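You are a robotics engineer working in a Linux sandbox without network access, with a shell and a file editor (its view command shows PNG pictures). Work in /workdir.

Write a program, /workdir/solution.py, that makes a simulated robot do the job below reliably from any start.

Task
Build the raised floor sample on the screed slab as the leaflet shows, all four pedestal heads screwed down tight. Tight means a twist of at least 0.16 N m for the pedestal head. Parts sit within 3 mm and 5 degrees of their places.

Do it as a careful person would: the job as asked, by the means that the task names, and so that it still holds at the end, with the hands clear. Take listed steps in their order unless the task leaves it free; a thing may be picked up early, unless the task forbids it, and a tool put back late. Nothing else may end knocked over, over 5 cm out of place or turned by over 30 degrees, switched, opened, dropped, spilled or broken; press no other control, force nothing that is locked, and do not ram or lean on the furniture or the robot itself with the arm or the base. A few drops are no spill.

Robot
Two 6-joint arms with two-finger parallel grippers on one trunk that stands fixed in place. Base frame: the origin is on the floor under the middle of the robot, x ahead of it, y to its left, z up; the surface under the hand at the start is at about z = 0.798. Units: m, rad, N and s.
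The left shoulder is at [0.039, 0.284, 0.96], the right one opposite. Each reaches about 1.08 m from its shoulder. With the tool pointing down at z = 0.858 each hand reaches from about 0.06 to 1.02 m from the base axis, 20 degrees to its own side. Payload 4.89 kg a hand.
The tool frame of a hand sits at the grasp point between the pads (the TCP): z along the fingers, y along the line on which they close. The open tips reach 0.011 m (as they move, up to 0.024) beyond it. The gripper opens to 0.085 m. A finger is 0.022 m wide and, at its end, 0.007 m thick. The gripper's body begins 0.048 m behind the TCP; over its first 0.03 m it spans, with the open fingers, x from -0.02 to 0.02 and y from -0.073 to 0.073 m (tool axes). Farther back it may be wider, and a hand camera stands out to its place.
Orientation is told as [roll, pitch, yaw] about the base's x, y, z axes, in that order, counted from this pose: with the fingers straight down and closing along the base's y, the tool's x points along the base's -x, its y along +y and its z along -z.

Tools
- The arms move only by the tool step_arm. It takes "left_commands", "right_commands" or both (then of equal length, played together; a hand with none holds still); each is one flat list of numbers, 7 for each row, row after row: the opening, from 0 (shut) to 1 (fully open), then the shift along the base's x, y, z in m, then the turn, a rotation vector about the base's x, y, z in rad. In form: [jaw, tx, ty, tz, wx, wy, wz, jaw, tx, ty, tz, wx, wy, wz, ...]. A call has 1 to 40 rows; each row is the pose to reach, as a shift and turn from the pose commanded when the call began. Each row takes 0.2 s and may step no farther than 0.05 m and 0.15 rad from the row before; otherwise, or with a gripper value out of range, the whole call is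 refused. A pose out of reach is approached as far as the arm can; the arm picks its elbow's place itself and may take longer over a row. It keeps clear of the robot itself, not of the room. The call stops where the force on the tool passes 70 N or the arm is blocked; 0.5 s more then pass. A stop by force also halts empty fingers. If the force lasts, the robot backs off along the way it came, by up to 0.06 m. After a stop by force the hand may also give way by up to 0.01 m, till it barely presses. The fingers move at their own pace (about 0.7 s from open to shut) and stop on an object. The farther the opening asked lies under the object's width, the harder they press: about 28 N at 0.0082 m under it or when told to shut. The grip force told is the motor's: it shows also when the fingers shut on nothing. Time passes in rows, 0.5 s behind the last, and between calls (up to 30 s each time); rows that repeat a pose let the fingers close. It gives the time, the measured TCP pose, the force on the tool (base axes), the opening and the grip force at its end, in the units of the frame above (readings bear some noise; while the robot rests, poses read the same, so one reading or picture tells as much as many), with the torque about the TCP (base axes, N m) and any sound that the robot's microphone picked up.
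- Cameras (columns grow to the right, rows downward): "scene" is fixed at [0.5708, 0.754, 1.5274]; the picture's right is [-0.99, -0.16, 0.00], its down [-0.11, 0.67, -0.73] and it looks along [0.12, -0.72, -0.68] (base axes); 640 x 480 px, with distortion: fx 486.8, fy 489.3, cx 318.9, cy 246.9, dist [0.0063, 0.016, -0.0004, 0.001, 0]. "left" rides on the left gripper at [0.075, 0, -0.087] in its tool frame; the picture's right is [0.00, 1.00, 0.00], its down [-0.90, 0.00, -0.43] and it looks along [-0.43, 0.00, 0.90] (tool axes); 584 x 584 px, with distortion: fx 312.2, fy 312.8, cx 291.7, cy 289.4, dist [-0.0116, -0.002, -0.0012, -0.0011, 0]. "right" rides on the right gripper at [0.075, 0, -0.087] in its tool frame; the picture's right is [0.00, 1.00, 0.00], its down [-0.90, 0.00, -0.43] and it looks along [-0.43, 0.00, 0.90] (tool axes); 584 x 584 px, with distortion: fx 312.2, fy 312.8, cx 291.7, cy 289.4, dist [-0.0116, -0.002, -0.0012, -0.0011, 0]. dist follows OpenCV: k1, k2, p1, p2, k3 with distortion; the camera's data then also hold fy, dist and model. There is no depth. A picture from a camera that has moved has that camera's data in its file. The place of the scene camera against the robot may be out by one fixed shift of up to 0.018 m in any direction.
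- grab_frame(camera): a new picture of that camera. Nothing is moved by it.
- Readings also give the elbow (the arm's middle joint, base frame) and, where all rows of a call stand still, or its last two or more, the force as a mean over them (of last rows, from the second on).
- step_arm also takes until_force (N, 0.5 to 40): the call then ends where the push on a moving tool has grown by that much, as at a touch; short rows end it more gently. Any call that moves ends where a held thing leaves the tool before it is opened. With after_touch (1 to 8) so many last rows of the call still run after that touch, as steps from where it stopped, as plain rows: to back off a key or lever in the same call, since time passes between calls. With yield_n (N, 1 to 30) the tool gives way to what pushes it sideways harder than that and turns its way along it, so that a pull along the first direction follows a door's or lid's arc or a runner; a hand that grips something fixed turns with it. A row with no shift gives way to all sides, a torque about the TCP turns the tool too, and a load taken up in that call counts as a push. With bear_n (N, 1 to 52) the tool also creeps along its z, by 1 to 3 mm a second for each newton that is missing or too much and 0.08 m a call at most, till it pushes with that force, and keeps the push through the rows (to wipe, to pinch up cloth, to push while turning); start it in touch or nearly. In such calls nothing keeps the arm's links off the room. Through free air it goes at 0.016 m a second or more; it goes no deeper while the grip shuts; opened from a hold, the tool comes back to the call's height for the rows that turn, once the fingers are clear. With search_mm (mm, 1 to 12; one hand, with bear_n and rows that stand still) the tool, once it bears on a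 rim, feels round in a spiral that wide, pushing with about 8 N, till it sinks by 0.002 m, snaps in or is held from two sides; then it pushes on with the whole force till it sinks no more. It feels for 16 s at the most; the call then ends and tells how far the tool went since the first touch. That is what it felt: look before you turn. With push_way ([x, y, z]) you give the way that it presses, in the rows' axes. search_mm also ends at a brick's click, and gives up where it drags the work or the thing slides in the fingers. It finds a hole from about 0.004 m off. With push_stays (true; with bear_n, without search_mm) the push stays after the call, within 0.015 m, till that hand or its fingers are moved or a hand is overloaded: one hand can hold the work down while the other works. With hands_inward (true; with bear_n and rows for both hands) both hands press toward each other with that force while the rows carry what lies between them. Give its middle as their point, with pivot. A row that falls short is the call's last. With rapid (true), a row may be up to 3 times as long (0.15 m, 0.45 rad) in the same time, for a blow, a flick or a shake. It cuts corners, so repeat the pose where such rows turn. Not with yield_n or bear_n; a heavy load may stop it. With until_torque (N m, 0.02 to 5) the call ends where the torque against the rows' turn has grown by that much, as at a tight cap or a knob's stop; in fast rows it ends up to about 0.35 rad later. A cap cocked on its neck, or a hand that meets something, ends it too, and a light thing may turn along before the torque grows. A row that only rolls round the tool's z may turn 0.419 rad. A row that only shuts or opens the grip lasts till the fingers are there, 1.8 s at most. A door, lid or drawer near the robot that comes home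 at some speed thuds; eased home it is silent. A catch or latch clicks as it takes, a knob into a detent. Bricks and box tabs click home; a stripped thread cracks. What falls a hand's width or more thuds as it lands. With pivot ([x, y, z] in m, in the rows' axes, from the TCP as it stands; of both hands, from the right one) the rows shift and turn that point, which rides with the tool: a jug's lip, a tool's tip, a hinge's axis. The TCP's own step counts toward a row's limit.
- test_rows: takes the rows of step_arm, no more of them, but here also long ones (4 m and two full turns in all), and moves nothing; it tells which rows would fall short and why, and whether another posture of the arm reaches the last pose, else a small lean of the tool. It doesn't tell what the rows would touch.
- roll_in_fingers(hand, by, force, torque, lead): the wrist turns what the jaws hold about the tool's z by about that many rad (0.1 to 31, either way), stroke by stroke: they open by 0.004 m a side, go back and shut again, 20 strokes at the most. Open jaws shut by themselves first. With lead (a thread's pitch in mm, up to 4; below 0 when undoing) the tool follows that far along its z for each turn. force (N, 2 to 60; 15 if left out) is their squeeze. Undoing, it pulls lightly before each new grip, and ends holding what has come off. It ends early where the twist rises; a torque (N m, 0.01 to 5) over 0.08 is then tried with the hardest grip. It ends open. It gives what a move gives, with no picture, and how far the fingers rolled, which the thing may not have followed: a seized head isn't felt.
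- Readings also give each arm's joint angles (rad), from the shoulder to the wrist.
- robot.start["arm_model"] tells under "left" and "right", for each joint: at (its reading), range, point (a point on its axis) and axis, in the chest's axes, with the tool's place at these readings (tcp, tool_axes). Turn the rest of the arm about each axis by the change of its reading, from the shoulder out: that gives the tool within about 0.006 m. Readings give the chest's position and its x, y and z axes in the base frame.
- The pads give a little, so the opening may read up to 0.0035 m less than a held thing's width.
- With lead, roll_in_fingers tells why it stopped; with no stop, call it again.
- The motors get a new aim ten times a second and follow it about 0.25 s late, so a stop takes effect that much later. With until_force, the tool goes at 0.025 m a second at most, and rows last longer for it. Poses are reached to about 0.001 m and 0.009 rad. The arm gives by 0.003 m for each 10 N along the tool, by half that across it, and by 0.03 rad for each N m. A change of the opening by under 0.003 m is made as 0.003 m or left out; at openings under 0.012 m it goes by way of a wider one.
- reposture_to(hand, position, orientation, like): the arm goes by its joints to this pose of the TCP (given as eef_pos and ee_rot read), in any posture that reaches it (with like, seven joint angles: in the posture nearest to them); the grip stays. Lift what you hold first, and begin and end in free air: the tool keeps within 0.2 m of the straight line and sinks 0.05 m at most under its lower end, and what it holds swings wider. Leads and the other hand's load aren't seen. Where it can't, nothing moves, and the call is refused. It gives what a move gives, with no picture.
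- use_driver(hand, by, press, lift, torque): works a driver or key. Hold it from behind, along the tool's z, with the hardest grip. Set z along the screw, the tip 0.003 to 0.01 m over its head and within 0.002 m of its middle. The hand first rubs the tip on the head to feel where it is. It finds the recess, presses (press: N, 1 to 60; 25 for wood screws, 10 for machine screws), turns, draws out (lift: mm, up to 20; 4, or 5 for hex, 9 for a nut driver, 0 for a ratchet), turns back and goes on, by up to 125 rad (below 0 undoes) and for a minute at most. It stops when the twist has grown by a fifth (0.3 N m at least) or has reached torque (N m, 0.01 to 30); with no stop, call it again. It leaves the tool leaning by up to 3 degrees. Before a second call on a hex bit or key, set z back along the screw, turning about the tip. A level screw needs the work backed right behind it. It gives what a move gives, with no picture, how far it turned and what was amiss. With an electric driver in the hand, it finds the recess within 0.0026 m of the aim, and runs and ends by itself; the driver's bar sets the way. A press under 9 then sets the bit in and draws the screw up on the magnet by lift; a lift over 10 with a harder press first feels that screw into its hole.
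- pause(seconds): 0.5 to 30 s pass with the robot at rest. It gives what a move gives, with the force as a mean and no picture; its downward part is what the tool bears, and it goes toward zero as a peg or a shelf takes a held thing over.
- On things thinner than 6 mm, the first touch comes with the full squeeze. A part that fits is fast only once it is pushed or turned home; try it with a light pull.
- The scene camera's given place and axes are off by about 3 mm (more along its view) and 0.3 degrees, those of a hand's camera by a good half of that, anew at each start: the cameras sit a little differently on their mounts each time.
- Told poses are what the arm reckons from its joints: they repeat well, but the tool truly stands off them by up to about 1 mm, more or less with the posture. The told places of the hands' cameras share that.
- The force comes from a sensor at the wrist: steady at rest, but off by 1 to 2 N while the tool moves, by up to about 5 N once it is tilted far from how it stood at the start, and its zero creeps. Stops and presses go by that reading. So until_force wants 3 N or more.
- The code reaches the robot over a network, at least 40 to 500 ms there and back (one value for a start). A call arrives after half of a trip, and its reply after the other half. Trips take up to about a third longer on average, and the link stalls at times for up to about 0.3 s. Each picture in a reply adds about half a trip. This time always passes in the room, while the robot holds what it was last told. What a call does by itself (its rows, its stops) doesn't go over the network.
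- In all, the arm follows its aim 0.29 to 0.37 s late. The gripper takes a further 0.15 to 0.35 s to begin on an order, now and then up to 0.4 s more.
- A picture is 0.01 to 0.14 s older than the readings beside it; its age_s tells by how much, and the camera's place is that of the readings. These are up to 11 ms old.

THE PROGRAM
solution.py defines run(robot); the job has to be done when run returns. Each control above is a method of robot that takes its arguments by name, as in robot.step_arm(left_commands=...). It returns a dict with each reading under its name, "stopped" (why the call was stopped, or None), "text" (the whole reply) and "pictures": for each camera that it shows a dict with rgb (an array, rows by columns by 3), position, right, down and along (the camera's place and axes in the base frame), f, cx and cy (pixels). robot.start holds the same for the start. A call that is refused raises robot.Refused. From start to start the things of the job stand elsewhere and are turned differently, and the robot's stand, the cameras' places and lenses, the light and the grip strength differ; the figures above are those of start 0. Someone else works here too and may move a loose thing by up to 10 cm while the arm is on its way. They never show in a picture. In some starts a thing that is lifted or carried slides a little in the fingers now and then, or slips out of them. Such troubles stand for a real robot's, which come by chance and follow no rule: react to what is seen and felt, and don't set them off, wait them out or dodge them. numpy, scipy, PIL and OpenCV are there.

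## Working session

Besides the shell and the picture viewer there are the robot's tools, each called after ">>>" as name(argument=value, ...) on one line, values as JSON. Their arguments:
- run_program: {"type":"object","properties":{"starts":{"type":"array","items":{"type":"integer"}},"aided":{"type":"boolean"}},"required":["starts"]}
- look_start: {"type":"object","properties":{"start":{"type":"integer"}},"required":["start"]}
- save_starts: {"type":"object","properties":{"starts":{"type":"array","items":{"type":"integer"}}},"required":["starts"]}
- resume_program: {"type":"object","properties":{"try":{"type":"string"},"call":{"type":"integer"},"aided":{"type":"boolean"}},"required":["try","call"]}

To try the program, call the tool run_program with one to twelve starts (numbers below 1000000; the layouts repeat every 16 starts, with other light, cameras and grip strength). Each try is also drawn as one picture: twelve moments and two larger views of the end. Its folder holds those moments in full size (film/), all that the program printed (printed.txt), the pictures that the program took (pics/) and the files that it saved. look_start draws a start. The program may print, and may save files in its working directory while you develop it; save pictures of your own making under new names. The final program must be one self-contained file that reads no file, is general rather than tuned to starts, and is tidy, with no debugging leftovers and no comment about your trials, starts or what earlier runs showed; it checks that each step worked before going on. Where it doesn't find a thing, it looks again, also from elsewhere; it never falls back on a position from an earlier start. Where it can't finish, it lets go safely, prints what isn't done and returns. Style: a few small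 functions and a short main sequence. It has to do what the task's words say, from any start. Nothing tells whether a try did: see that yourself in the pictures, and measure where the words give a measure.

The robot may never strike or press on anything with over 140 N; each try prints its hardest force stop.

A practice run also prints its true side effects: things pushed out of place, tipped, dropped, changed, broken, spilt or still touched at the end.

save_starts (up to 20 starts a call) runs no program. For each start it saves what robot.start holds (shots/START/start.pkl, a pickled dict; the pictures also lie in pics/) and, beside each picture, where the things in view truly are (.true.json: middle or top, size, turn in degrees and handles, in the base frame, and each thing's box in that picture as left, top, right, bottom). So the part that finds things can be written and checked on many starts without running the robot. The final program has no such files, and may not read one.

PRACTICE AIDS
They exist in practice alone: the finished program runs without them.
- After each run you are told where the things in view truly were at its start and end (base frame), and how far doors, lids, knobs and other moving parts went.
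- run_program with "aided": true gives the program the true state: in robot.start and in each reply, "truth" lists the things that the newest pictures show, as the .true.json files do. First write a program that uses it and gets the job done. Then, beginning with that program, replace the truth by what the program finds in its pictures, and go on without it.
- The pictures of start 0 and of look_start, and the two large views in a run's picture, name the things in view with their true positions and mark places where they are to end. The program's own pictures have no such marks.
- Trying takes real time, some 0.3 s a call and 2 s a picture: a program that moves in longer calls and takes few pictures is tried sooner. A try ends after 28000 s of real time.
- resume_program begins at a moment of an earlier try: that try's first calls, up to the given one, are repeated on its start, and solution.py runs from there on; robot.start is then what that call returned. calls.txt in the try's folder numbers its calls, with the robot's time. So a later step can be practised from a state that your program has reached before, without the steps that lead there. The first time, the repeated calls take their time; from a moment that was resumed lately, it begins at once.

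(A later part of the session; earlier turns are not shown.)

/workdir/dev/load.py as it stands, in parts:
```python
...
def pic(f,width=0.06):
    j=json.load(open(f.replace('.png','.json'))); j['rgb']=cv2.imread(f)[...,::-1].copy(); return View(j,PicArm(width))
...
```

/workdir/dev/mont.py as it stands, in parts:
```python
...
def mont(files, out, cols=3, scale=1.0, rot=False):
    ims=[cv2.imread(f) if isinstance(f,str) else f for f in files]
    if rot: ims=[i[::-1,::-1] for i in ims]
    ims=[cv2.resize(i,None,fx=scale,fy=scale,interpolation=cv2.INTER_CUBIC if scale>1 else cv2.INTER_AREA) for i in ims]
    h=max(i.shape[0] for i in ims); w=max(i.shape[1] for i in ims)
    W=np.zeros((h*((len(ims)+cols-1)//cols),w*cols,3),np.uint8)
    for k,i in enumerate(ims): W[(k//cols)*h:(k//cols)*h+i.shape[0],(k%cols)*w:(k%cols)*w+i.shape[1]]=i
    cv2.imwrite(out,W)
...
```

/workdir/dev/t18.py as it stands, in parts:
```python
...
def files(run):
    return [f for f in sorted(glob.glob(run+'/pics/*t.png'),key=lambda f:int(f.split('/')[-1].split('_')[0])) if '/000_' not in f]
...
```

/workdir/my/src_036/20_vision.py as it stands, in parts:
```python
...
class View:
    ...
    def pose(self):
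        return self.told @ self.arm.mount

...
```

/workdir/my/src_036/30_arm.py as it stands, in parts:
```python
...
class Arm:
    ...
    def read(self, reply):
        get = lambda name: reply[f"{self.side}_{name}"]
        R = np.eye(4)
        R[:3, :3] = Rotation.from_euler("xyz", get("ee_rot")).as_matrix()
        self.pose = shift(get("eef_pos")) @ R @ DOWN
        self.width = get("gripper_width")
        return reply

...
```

View /workdir/my/m1.png

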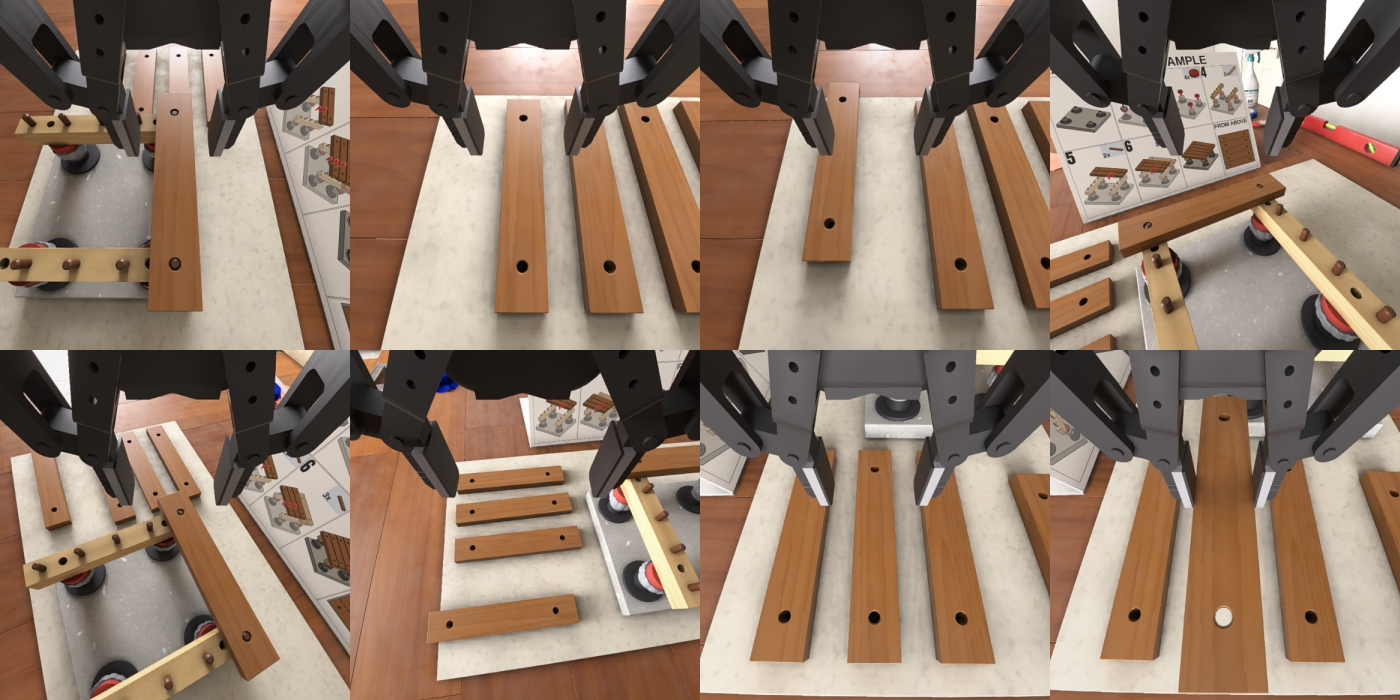

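>>> run_program(starts=[161,162,163,164,165,166])

```text
start 161: the program ran to its end; ended at 1230 s after 378 calls; force stops 0; side effects: none; picture: runs/038_start161/film.png
truly, at the start (base frame, m): rubber pad middle [0.59, -0.258, 0.809], turned 111.0 degrees; rubber pad middle [0.765, -0.337, 0.811], turned 147.0 degrees; rubber pad middle [0.591, -0.163, 0.81], turned 32.0 degrees; rubber pad middle [0.843, -0.285, 0.813], turned -45.0 degrees; pegged batten middle [0.752, -0.106, 0.826], turned -90.0 degrees; pegged batten middle [0.752, -0.162, 0.826], turned -90.0 degrees; drilled floorboard middle [0.637, 0.302, 0.814], turned -90.0 degrees; drilled floorboard middle [0.706, 0.302, 0.814], turned -90.0 degrees; drilled floorboard middle [0.775, 0.302, 0.814], turned -90.0 degrees; drilled floorboard middle [0.844, 0.302, 0.814], turned -90.0 degrees; drilled floorboard middle [0.936, 0.369, 0.814], turned 101.0 degrees; pedestal head middle [0.704, -0.235, 0.829], turned 25.0 degrees; pedestal head middle [0.94, -0.194, 0.829], turned 129.0 degrees; pedestal head middle [0.962, -0.269, 0.829], turned -40.0 degrees; pedestal head middle [0.958, 0.051, 0.829], turned -102.0 degrees; screed slab middle [0.752, 0.05, 0.832], turned -90.0 degrees
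truly, at the end (base frame, m): rubber pad middle [0.816, 0.125, 0.877], turned 123.0 degrees; rubber pad middle [0.689, -0.023, 0.877], turned 159.0 degrees; rubber pad middle [0.691, 0.127, 0.877], turned -46.0 degrees; pegged batten middle [0.754, 0.126, 0.903], turned -91.0 degrees; pegged batten middle [0.752, -0.024, 0.903], turned -91.0 degrees; drilled floorboard middle [0.712, 0.052, 0.915], turned -91.0 degrees; drilled floorboard middle [0.67, 0.053, 0.915], turned -91.0 degrees; drilled floorboard middle [0.795, 0.05, 0.915], turned -91.0 degrees; drilled floorboard middle [0.753, 0.051, 0.915], turned -91.0 degrees; drilled floorboard middle [0.837, 0.049, 0.915], turned 89.0 degrees; pedestal head middle [0.689, -0.023, 0.872], turned -75.0 degrees; pedestal head middle [0.817, 0.125, 0.872], turned 98.0 degrees; pedestal head middle [0.691, 0.127, 0.872], turned -24.0 degrees; screed slab middle [0.753, 0.051, 0.832], turned -91.0 degrees; cream work board middle [0.792, 0.05, 0.802], turned -90.0 degrees
The floor sample is built.

start 162: the program ran to its end; ended at 1121 s after 372 calls; force stops 0; side effects: none; picture: runs/038_start162/film.png
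truly, at the start (base frame, m): rubber pad middle [0.633, -0.433, 0.812], turned -46.0 degrees; rubber pad middle [0.708, -0.415, 0.813], turned -73.0 degrees; rubber pad middle [0.942, -0.443, 0.809], turned -128.0 degrees; rubber pad middle [0.917, -0.199, 0.813], turned -94.0 degrees; pegged batten middle [0.752, -0.206, 0.826], turned -90.0 degrees; pegged batten middle [0.68, -0.257, 0.826], turned -94.0 degrees; drilled floorboard middle [0.623, 0.216, 0.814], turned 89.0 degrees; drilled floorboard middle [0.706, 0.202, 0.814], turned -90.0 degrees; drilled floorboard middle [0.775, 0.202, 0.814], turned -90.0 degrees; drilled floorboard middle [0.844, 0.202, 0.814], turned -90.0 degrees; drilled floorboard middle [0.913, 0.202, 0.814], turned -91.0 degrees; pedestal head middle [0.777, -0.401, 0.829], turned 93.0 degrees; pedestal head middle [0.619, -0.317, 0.829], turned -62.0 degrees; pedestal head middle [0.946, -0.367, 0.829], turned -53.0 degrees; pedestal head middle [0.863, -0.357, 0.829], turned -97.0 degrees; screed slab middle [0.752, -0.05, 0.832], turned -90.0 degrees
truly, at the end (base frame, m): rubber pad middle [0.687, 0.025, 0.877], turned -34.0 degrees; rubber pad middle [0.816, -0.124, 0.877], turned -67.0 degrees; rubber pad middle [0.69, -0.126, 0.877], turned -108.0 degrees; rubber pad middle [0.815, 0.026, 0.877], turned -96.0 degrees; pegged batten middle [0.751, 0.025, 0.903], turned -90.0 degrees; pegged batten middle [0.752, -0.125, 0.903], turned -90.0 degrees; drilled floorboard middle [0.836, -0.049, 0.915], turned 91.0 degrees; drilled floorboard middle [0.793, -0.051, 0.915], turned -90.0 degrees; drilled floorboard middle [0.71, -0.051, 0.915], turned -90.0 degrees; drilled floorboard middle [0.752, -0.05, 0.915], turned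 -89.0 degrees; drilled floorboard middle [0.668, -0.051, 0.915], turned -89.0 degrees; pedestal head middle [0.689, -0.126, 0.872], turned -139.0 degrees; pedestal head middle [0.814, 0.025, 0.872], turned -84.0 degrees; pedestal head middle [0.815, -0.125, 0.872], turned -43.0 degrees; pedestal head middle [0.688, 0.024, 0.872], turned -122.0 degrees; screed slab middle [0.751, -0.05, 0.832], turned -90.0 degrees
The floor sample is built.

start 163: the program ran to its end; ended at 1134 s after 360 calls; force stops 0; side effects: none; picture: runs/038_start163/film.png
truly, at the start (base frame, m): rubber pad middle [0.495, -0.045, 0.811], turned -41.0 degrees; rubber pad middle [0.576, -0.209, 0.813], turned -63.0 degrees; rubber pad middle [0.64, -0.12, 0.813], turned -176.0 degrees; rubber pad middle [0.841, 0.081, 0.813], turned 70.0 degrees; pegged batten middle [0.652, -0.006, 0.826], turned -90.0 degrees; pegged batten middle [0.652, -0.062, 0.826], turned -90.0 degrees; drilled floorboard middle [0.537, 0.402, 0.814], turned -90.0 degrees; drilled floorboard middle [0.606, 0.402, 0.814], turned -90.0 degrees; drilled floorboard middle [0.675, 0.402, 0.814], turned -90.0 degrees; drilled floorboard middle [0.744, 0.402, 0.814], turned -90.0 degrees; drilled floorboard middle [0.813, 0.402, 0.814], turned -91.0 degrees; pedestal head middle [0.858, -0.18, 0.829], turned 150.0 degrees; pedestal head middle [0.42, -0.192, 0.82], turned -164.0 degrees; pedestal head middle [0.702, -0.126, 0.834], turned -90.0 degrees; pedestal head middle [0.841, -0.091, 0.829], turned 173.0 degrees; screed slab middle [0.652, 0.15, 0.832], turned -90.0 degrees
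truly, at the end (base frame, m): rubber pad middle [0.589, 0.075, 0.877], turned -44.0 degrees; rubber pad middle [0.589, 0.225, 0.877], turned -171.0 degrees; pegged batten middle [0.652, 0.225, 0.903], turned -90.0 degrees; pegged batten middle [0.652, 0.075, 0.903], turned -90.0 degrees; drilled floorboard middle [0.736, 0.151, 0.915], turned -90.0 degrees; drilled floorboard middle [0.695, 0.151, 0.915], turned -90.0 degrees; drilled floorboard middle [0.652, 0.151, 0.915], turned -90.0 degrees; drilled floorboard middle [0.611, 0.151, 0.915], turned -90.0 degrees; drilled floorboard middle [0.569, 0.15, 0.915], turned -90.0 degrees; pedestal head middle [0.589, 0.225, 0.872], turned 73.0 degrees; pedestal head middle [0.715, 0.075, 0.872], turned -77.0 degrees; pedestal head middle [0.589, 0.075, 0.872], turned 154.0 degrees; screed slab middle [0.652, 0.15, 0.832], turned -90.0 degrees; cream work board middle [0.692, 0.15, 0.802], turned -90.0 degrees
The floor sample is built.

start 164: the program ran to its end; ended at 1193 s after 348 calls; force stops 0; side effects: none; picture: runs/038_start164/film.png
truly, at the start (base frame, m): rubber pad middle [0.744, -0.351, 0.804], turned -86.0 degrees; rubber pad middle [0.848, -0.298, 0.813], turned 36.0 degrees; rubber pad middle [0.535, -0.348, 0.809], turned -25.0 degrees; rubber pad middle [0.78, -0.274, 0.813], turned -8.0 degrees; pegged batten middle [0.841, 0.021, 0.826], turned 171.0 degrees; pegged batten middle [0.652, -0.162, 0.826], turned -90.0 degrees; drilled floorboard middle [0.488, 0.0, 0.812], turned -77.0 degrees; drilled floorboard middle [0.606, 0.302, 0.814], turned -90.0 degrees; drilled floorboard middle [0.675, 0.302, 0.814], turned -90.0 degrees; drilled floorboard middle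 [0.744, 0.302, 0.814], turned -90.0 degrees; drilled floorboard middle [0.853, 0.391, 0.814], turned -123.0 degrees; pedestal head middle [0.501, -0.196, 0.829], turned 3.0 degrees; pedestal head middle [0.807, -0.184, 0.829], turned -58.0 degrees; pedestal head middle [0.702, -0.226, 0.834], turned -90.0 degrees; pedestal head middle [0.643, -0.317, 0.829], turned 140.0 degrees; screed slab middle [0.652, 0.05, 0.832], turned -90.0 degrees
truly, at the end (base frame, m): rubber pad middle [0.587, -0.025, 0.877], turned -88.0 degrees; rubber pad middle [0.588, 0.126, 0.877], turned 37.0 degrees; rubber pad middle [0.713, -0.025, 0.877], turned -14.0 degrees; pegged batten middle [0.65, -0.025, 0.903], turned 90.0 degrees; pegged batten middle [0.651, 0.125, 0.903], turned -90.0 degrees; drilled floorboard middle [0.567, 0.05, 0.915], turned -90.0 degrees; drilled floorboard middle [0.651, 0.05, 0.915], turned -90.0 degrees; drilled floorboard middle [0.693, 0.05, 0.915], turned -90.0 degrees; drilled floorboard middle [0.609, 0.05, 0.915], turned -90.0 degrees; drilled floorboard middle [0.735, 0.05, 0.915], turned -90.0 degrees; pedestal head middle [0.713, -0.025, 0.872], turned 93.0 degrees; pedestal head middle [0.587, -0.025, 0.872], turned -69.0 degrees; pedestal head middle [0.588, 0.125, 0.872], turned -119.0 degrees; screed slab middle [0.65, 0.05, 0.832], turned -90.0 degrees; cream work board middle [0.692, 0.05, 0.802], turned -90.0 degrees
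The floor sample is built.

start 165: the program ran to its end; ended at 1189 s after 384 calls; force stops 0; side effects: none; picture: runs/038_start165/film.png
truly, at the start (base frame, m): rubber pad middle [0.502, -0.349, 0.804], turned 176.0 degrees; rubber pad middle [0.719, -0.244, 0.813], turned 78.0 degrees; rubber pad middle [0.66, -0.323, 0.813], turned 6.0 degrees; rubber pad middle [0.774, 0.0, 0.813], turned -76.0 degrees; pegged batten middle [0.602, -0.106, 0.826], turned -90.0 degrees; pegged batten middle [0.602, -0.162, 0.826], turned -90.0 degrees; drilled floorboard middle [0.487, 0.302, 0.814], turned -90.0 degrees; drilled floorboard middle [0.557, 0.385, 0.814], turned -91.0 degrees; drilled floorboard middle [0.629, 0.353, 0.814], turned 83.0 degrees; drilled floorboard middle [0.694, 0.302, 0.814], turned -90.0 degrees; drilled floorboard middle [0.796, 0.364, 0.814], turned -100.0 degrees; pedestal head middle [0.452, 0.02, 0.829], turned -13.0 degrees; pedestal head middle [0.826, -0.238, 0.829], turned 68.0 degrees; pedestal head middle [0.764, -0.125, 0.829], turned -79.0 degrees; pedestal head middle [0.747, -0.343, 0.82], turned -70.0 degrees; screed slab middle [0.602, 0.05, 0.832], turned -90.0 degrees
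truly, at the end (base frame, m): rubber pad middle [0.537, -0.025, 0.877], turned 168.0 degrees; rubber pad middle [0.539, 0.125, 0.877], turned 69.0 degrees; rubber pad middle [0.663, -0.025, 0.877], turned 6.0 degrees; rubber pad middle [0.665, 0.124, 0.877], turned -74.0 degrees; pegged batten middle [0.6, -0.025, 0.903], turned -91.0 degrees; pegged batten middle [0.603, 0.125, 0.903], turned -91.0 degrees; drilled floorboard middle [0.602, 0.05, 0.915], turned -91.0 degrees; drilled floorboard middle [0.643, 0.05, 0.915], turned -91.0 degrees; drilled floorboard middle [0.518, 0.052, 0.915], turned 89.0 degrees; drilled floorboard middle [0.56, 0.051, 0.915], turned -91.0 degrees; drilled floorboard middle [0.685, 0.049, 0.915], turned -91.0 degrees; pedestal head middle [0.665, 0.124, 0.872], turned -30.0 degrees; pedestal head middle [0.663, -0.026, 0.872], turned 81.0 degrees; pedestal head middle [0.537, -0.024, 0.872], turned -100.0 degrees; pedestal head middle [0.539, 0.126, 0.872], turned -49.0 degrees; screed slab middle [0.601, 0.05, 0.832], turned -91.0 degrees
Snag: the pad has slipped out
The floor sample is built.

start 166: the program ran to its end; ended at 1466 s after 528 calls; force stops 0; side effects: none; picture: runs/038_start166/film.png
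truly, at the start (base frame, m): rubber pad middle [0.9, -0.386, 0.811], turned 178.0 degrees; rubber pad middle [0.872, -0.33, 0.813], turned 95.0 degrees; rubber pad middle [0.95, -0.128, 0.813], turned 61.0 degrees; rubber pad middle [0.926, -0.043, 0.813], turned -107.0 degrees; pegged batten middle [0.628, -0.336, 0.826], turned 92.0 degrees; pegged batten middle [0.752, -0.212, 0.826], turned -90.0 degrees; drilled floorboard middle [0.617, 0.281, 0.814], turned 72.0 degrees; drilled floorboard middle [0.706, 0.252, 0.814], turned -90.0 degrees; drilled floorboard middle [0.775, 0.252, 0.814], turned -90.0 degrees; drilled floorboard middle [0.844, 0.252, 0.814], turned -90.0 degrees; drilled floorboard middle [0.917, 0.119, 0.814], turned 85.0 degrees; pedestal head middle [0.973, -0.368, 0.829], turned -153.0 degrees; pedestal head middle [0.525, -0.14, 0.816], turned 96.0 degrees; pedestal head middle [0.49, -0.177, 0.82], turned -35.0 degrees; pedestal head middle [0.917, -0.271, 0.829], turned 47.0 degrees; screed slab middle [0.752, 0.0, 0.832], turned -90.0 degrees
truly, at the end (base frame, m): rubber pad middle [0.815, 0.075, 0.877], turned 105.0 degrees; rubber pad middle [0.689, 0.074, 0.877], turned 61.0 degrees; rubber pad middle [0.688, -0.075, 0.877], turned -109.0 degrees; pegged batten middle [0.752, -0.075, 0.903], turned 90.0 degrees; pegged batten middle [0.753, 0.075, 0.903], turned -90.0 degrees; drilled floorboard middle [0.837, 0.0, 0.914], turned 90.0 degrees; drilled floorboard middle [0.795, 0.0, 0.914], turned -90.0 degrees; drilled floorboard middle [0.669, 0.0, 0.915], turned -90.0 degrees; drilled floorboard middle [0.711, 0.0, 0.915], turned -90.0 degrees; drilled floorboard middle [0.753, 0.0, 0.915], turned 90.0 degrees; pedestal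 head middle [0.689, -0.075, 0.872], turned -140.0 degrees; pedestal head middle [0.689, 0.075, 0.872], turned -23.0 degrees; pedestal head middle [0.815, 0.075, 0.872], turned -95.0 degrees; screed slab middle [0.752, 0.0, 0.832], turned -90.0 degrees; cream work board middle [0.792, 0.0, 0.802], turned -90.0 degrees
Snag: the board has slipped out
Snag: the board has slipped out
Snag: the board has slipped out
The floor sample is built.
```

```bash
cd /workdir && md5sum solution.py runs/03[678]_*/solution.py | awk '{print $1}' | sort | uniq -c && awk 'length>120' solution.py | wc -l && grep -nE "open\(|pickle|truth|import " solution.py; python dev/t22.py '038'
```

```text
     19 43acc8aac2313ce95bb3db531957be0b
0
7:from collections import Counter, namedtuple
8:from contextlib import contextmanager
9:from functools import cached_property, lru_cache
10:from itertools import combinations, product
12:import cv2
13:import numpy as np
14:from scipy.spatial.transform import Rotation
038_start161 ['0.79/+0.2mm', '0.80/+0.1mm', '0.86/-0.3mm', '0.86/-0.2mm']
038_start162 ['0.85/+2.0mm', '0.83/+0.3mm', '0.86/-0.6mm', '0.77/+2.2mm']
038_start163 ['0.86/-1.0mm', '0.86/-1.7mm', '0.85/-1.0mm', '0.87/-0.4mm']
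038_start164 ['0.84/-1.2mm', '0.86/+0.0mm', '0.86/-1.1mm', '0.90/+2.6mm']
038_start165 ['0.91/-1.4mm', '0.87/-1.4mm', '0.89/-2.0mm', '0.92/-2.4mm']
038_start166 ['0.80/-1.2mm', '0.77/-0.3mm', '0.87/-1.3mm', '0.75/-1.6mm']
```

View /workdir/runs/038_start166/film.png

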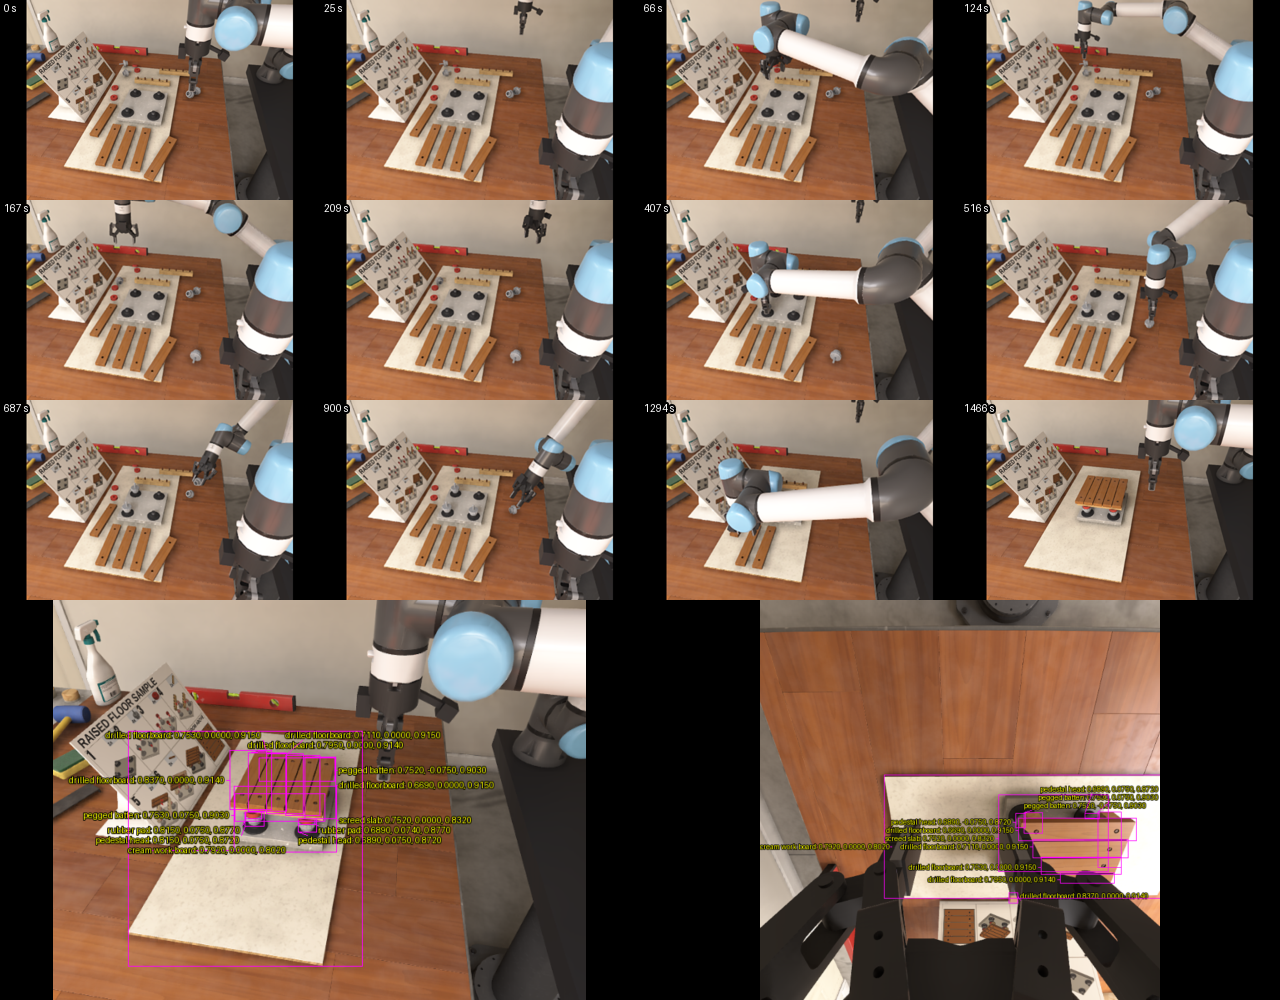

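```bash
cd /workdir && grep pause runs/038_start166/calls.txt; cat > dev/t33.py <<'E'
exec(open('/workdir/dev/t18.py').read().split("def job")[0])
run='/workdir/runs/'+sys.argv[1]
calls=[l.split() for l in open(run+'/calls.txt')]
snaps=[int(c[0]) for c in calls if c[3]=='grab_frame']; fs=files(run); out=[]
for p in [int(c[0]) for c in calls if c[3]=='pause']:
    k=np.searchsorted(snaps,p); out+=fs[k-2:k+3]; print(p,snaps[k-2:k+3],[pic(f).hand.pose[:3,3].round(3).tolist() for f in fs[k-2:k+1]])
mont(out,'/workdir/my/m1.png',5,0.5,True)
E
python dev/t33.py 038_start166
```

```text
437 1305.7 s pause
452 1334.7 s pause
482 1389.5 s pause
437 [430, 435, 439, 441, 443] [[0.845, 0.253, 0.897], [0.846, 0.252, 0.897], [0.845, 0.252, 1.037]]
452 [445, 447, 454, 456, 458] [[0.877, 0.246, 1.01], [0.917, 0.141, 0.898], [0.9, 0.143, 0.959]]
482 [475, 477, 484, 486, 488] [[0.752, 0.022, 1.002], [0.837, 0.252, 0.896], [0.836, 0.252, 0.957]]
```

View /workdir/my/m1.png

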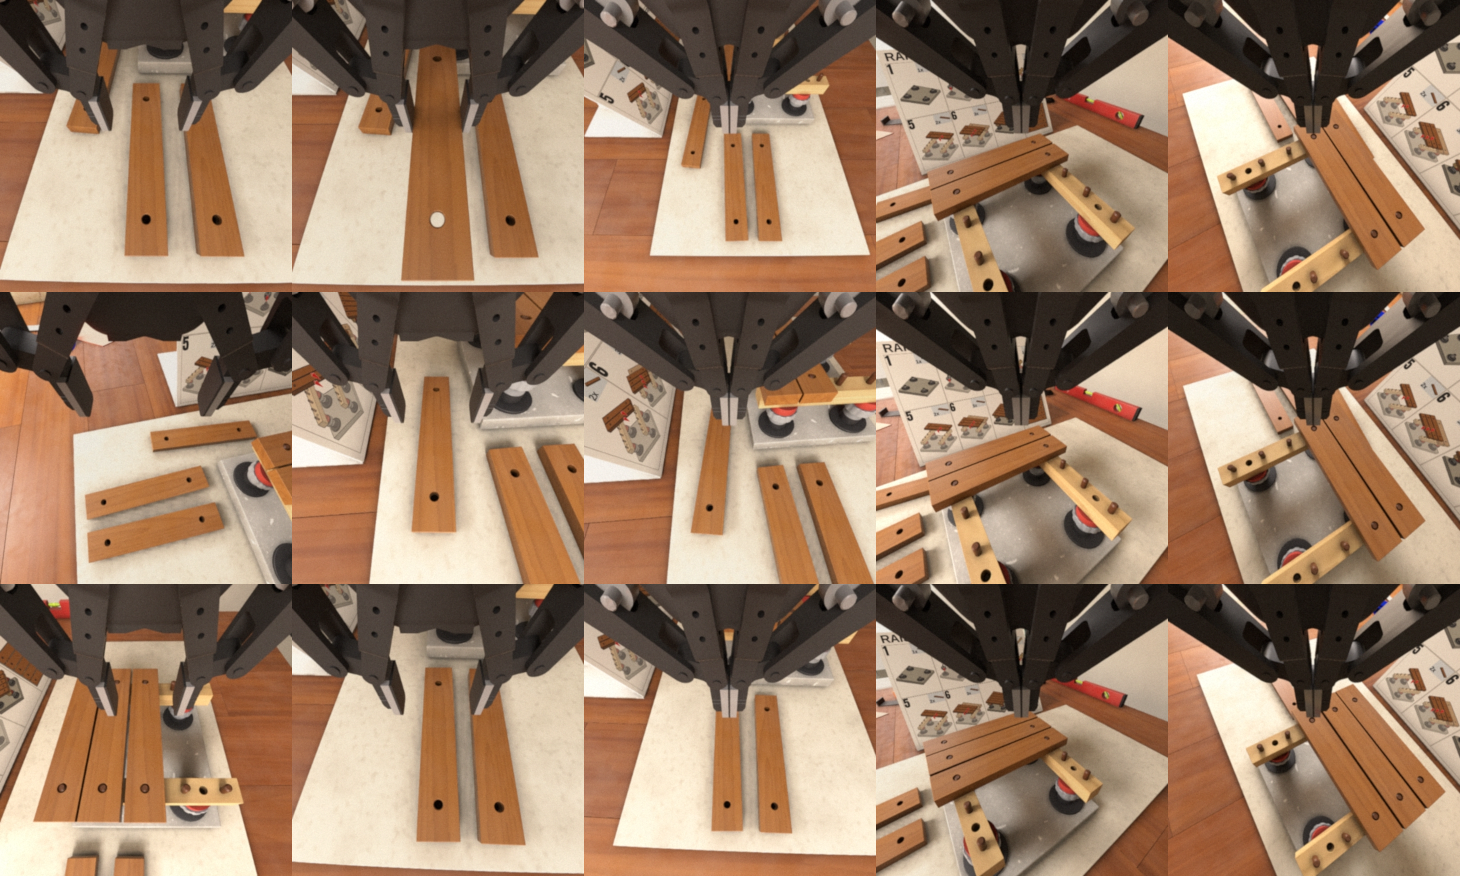

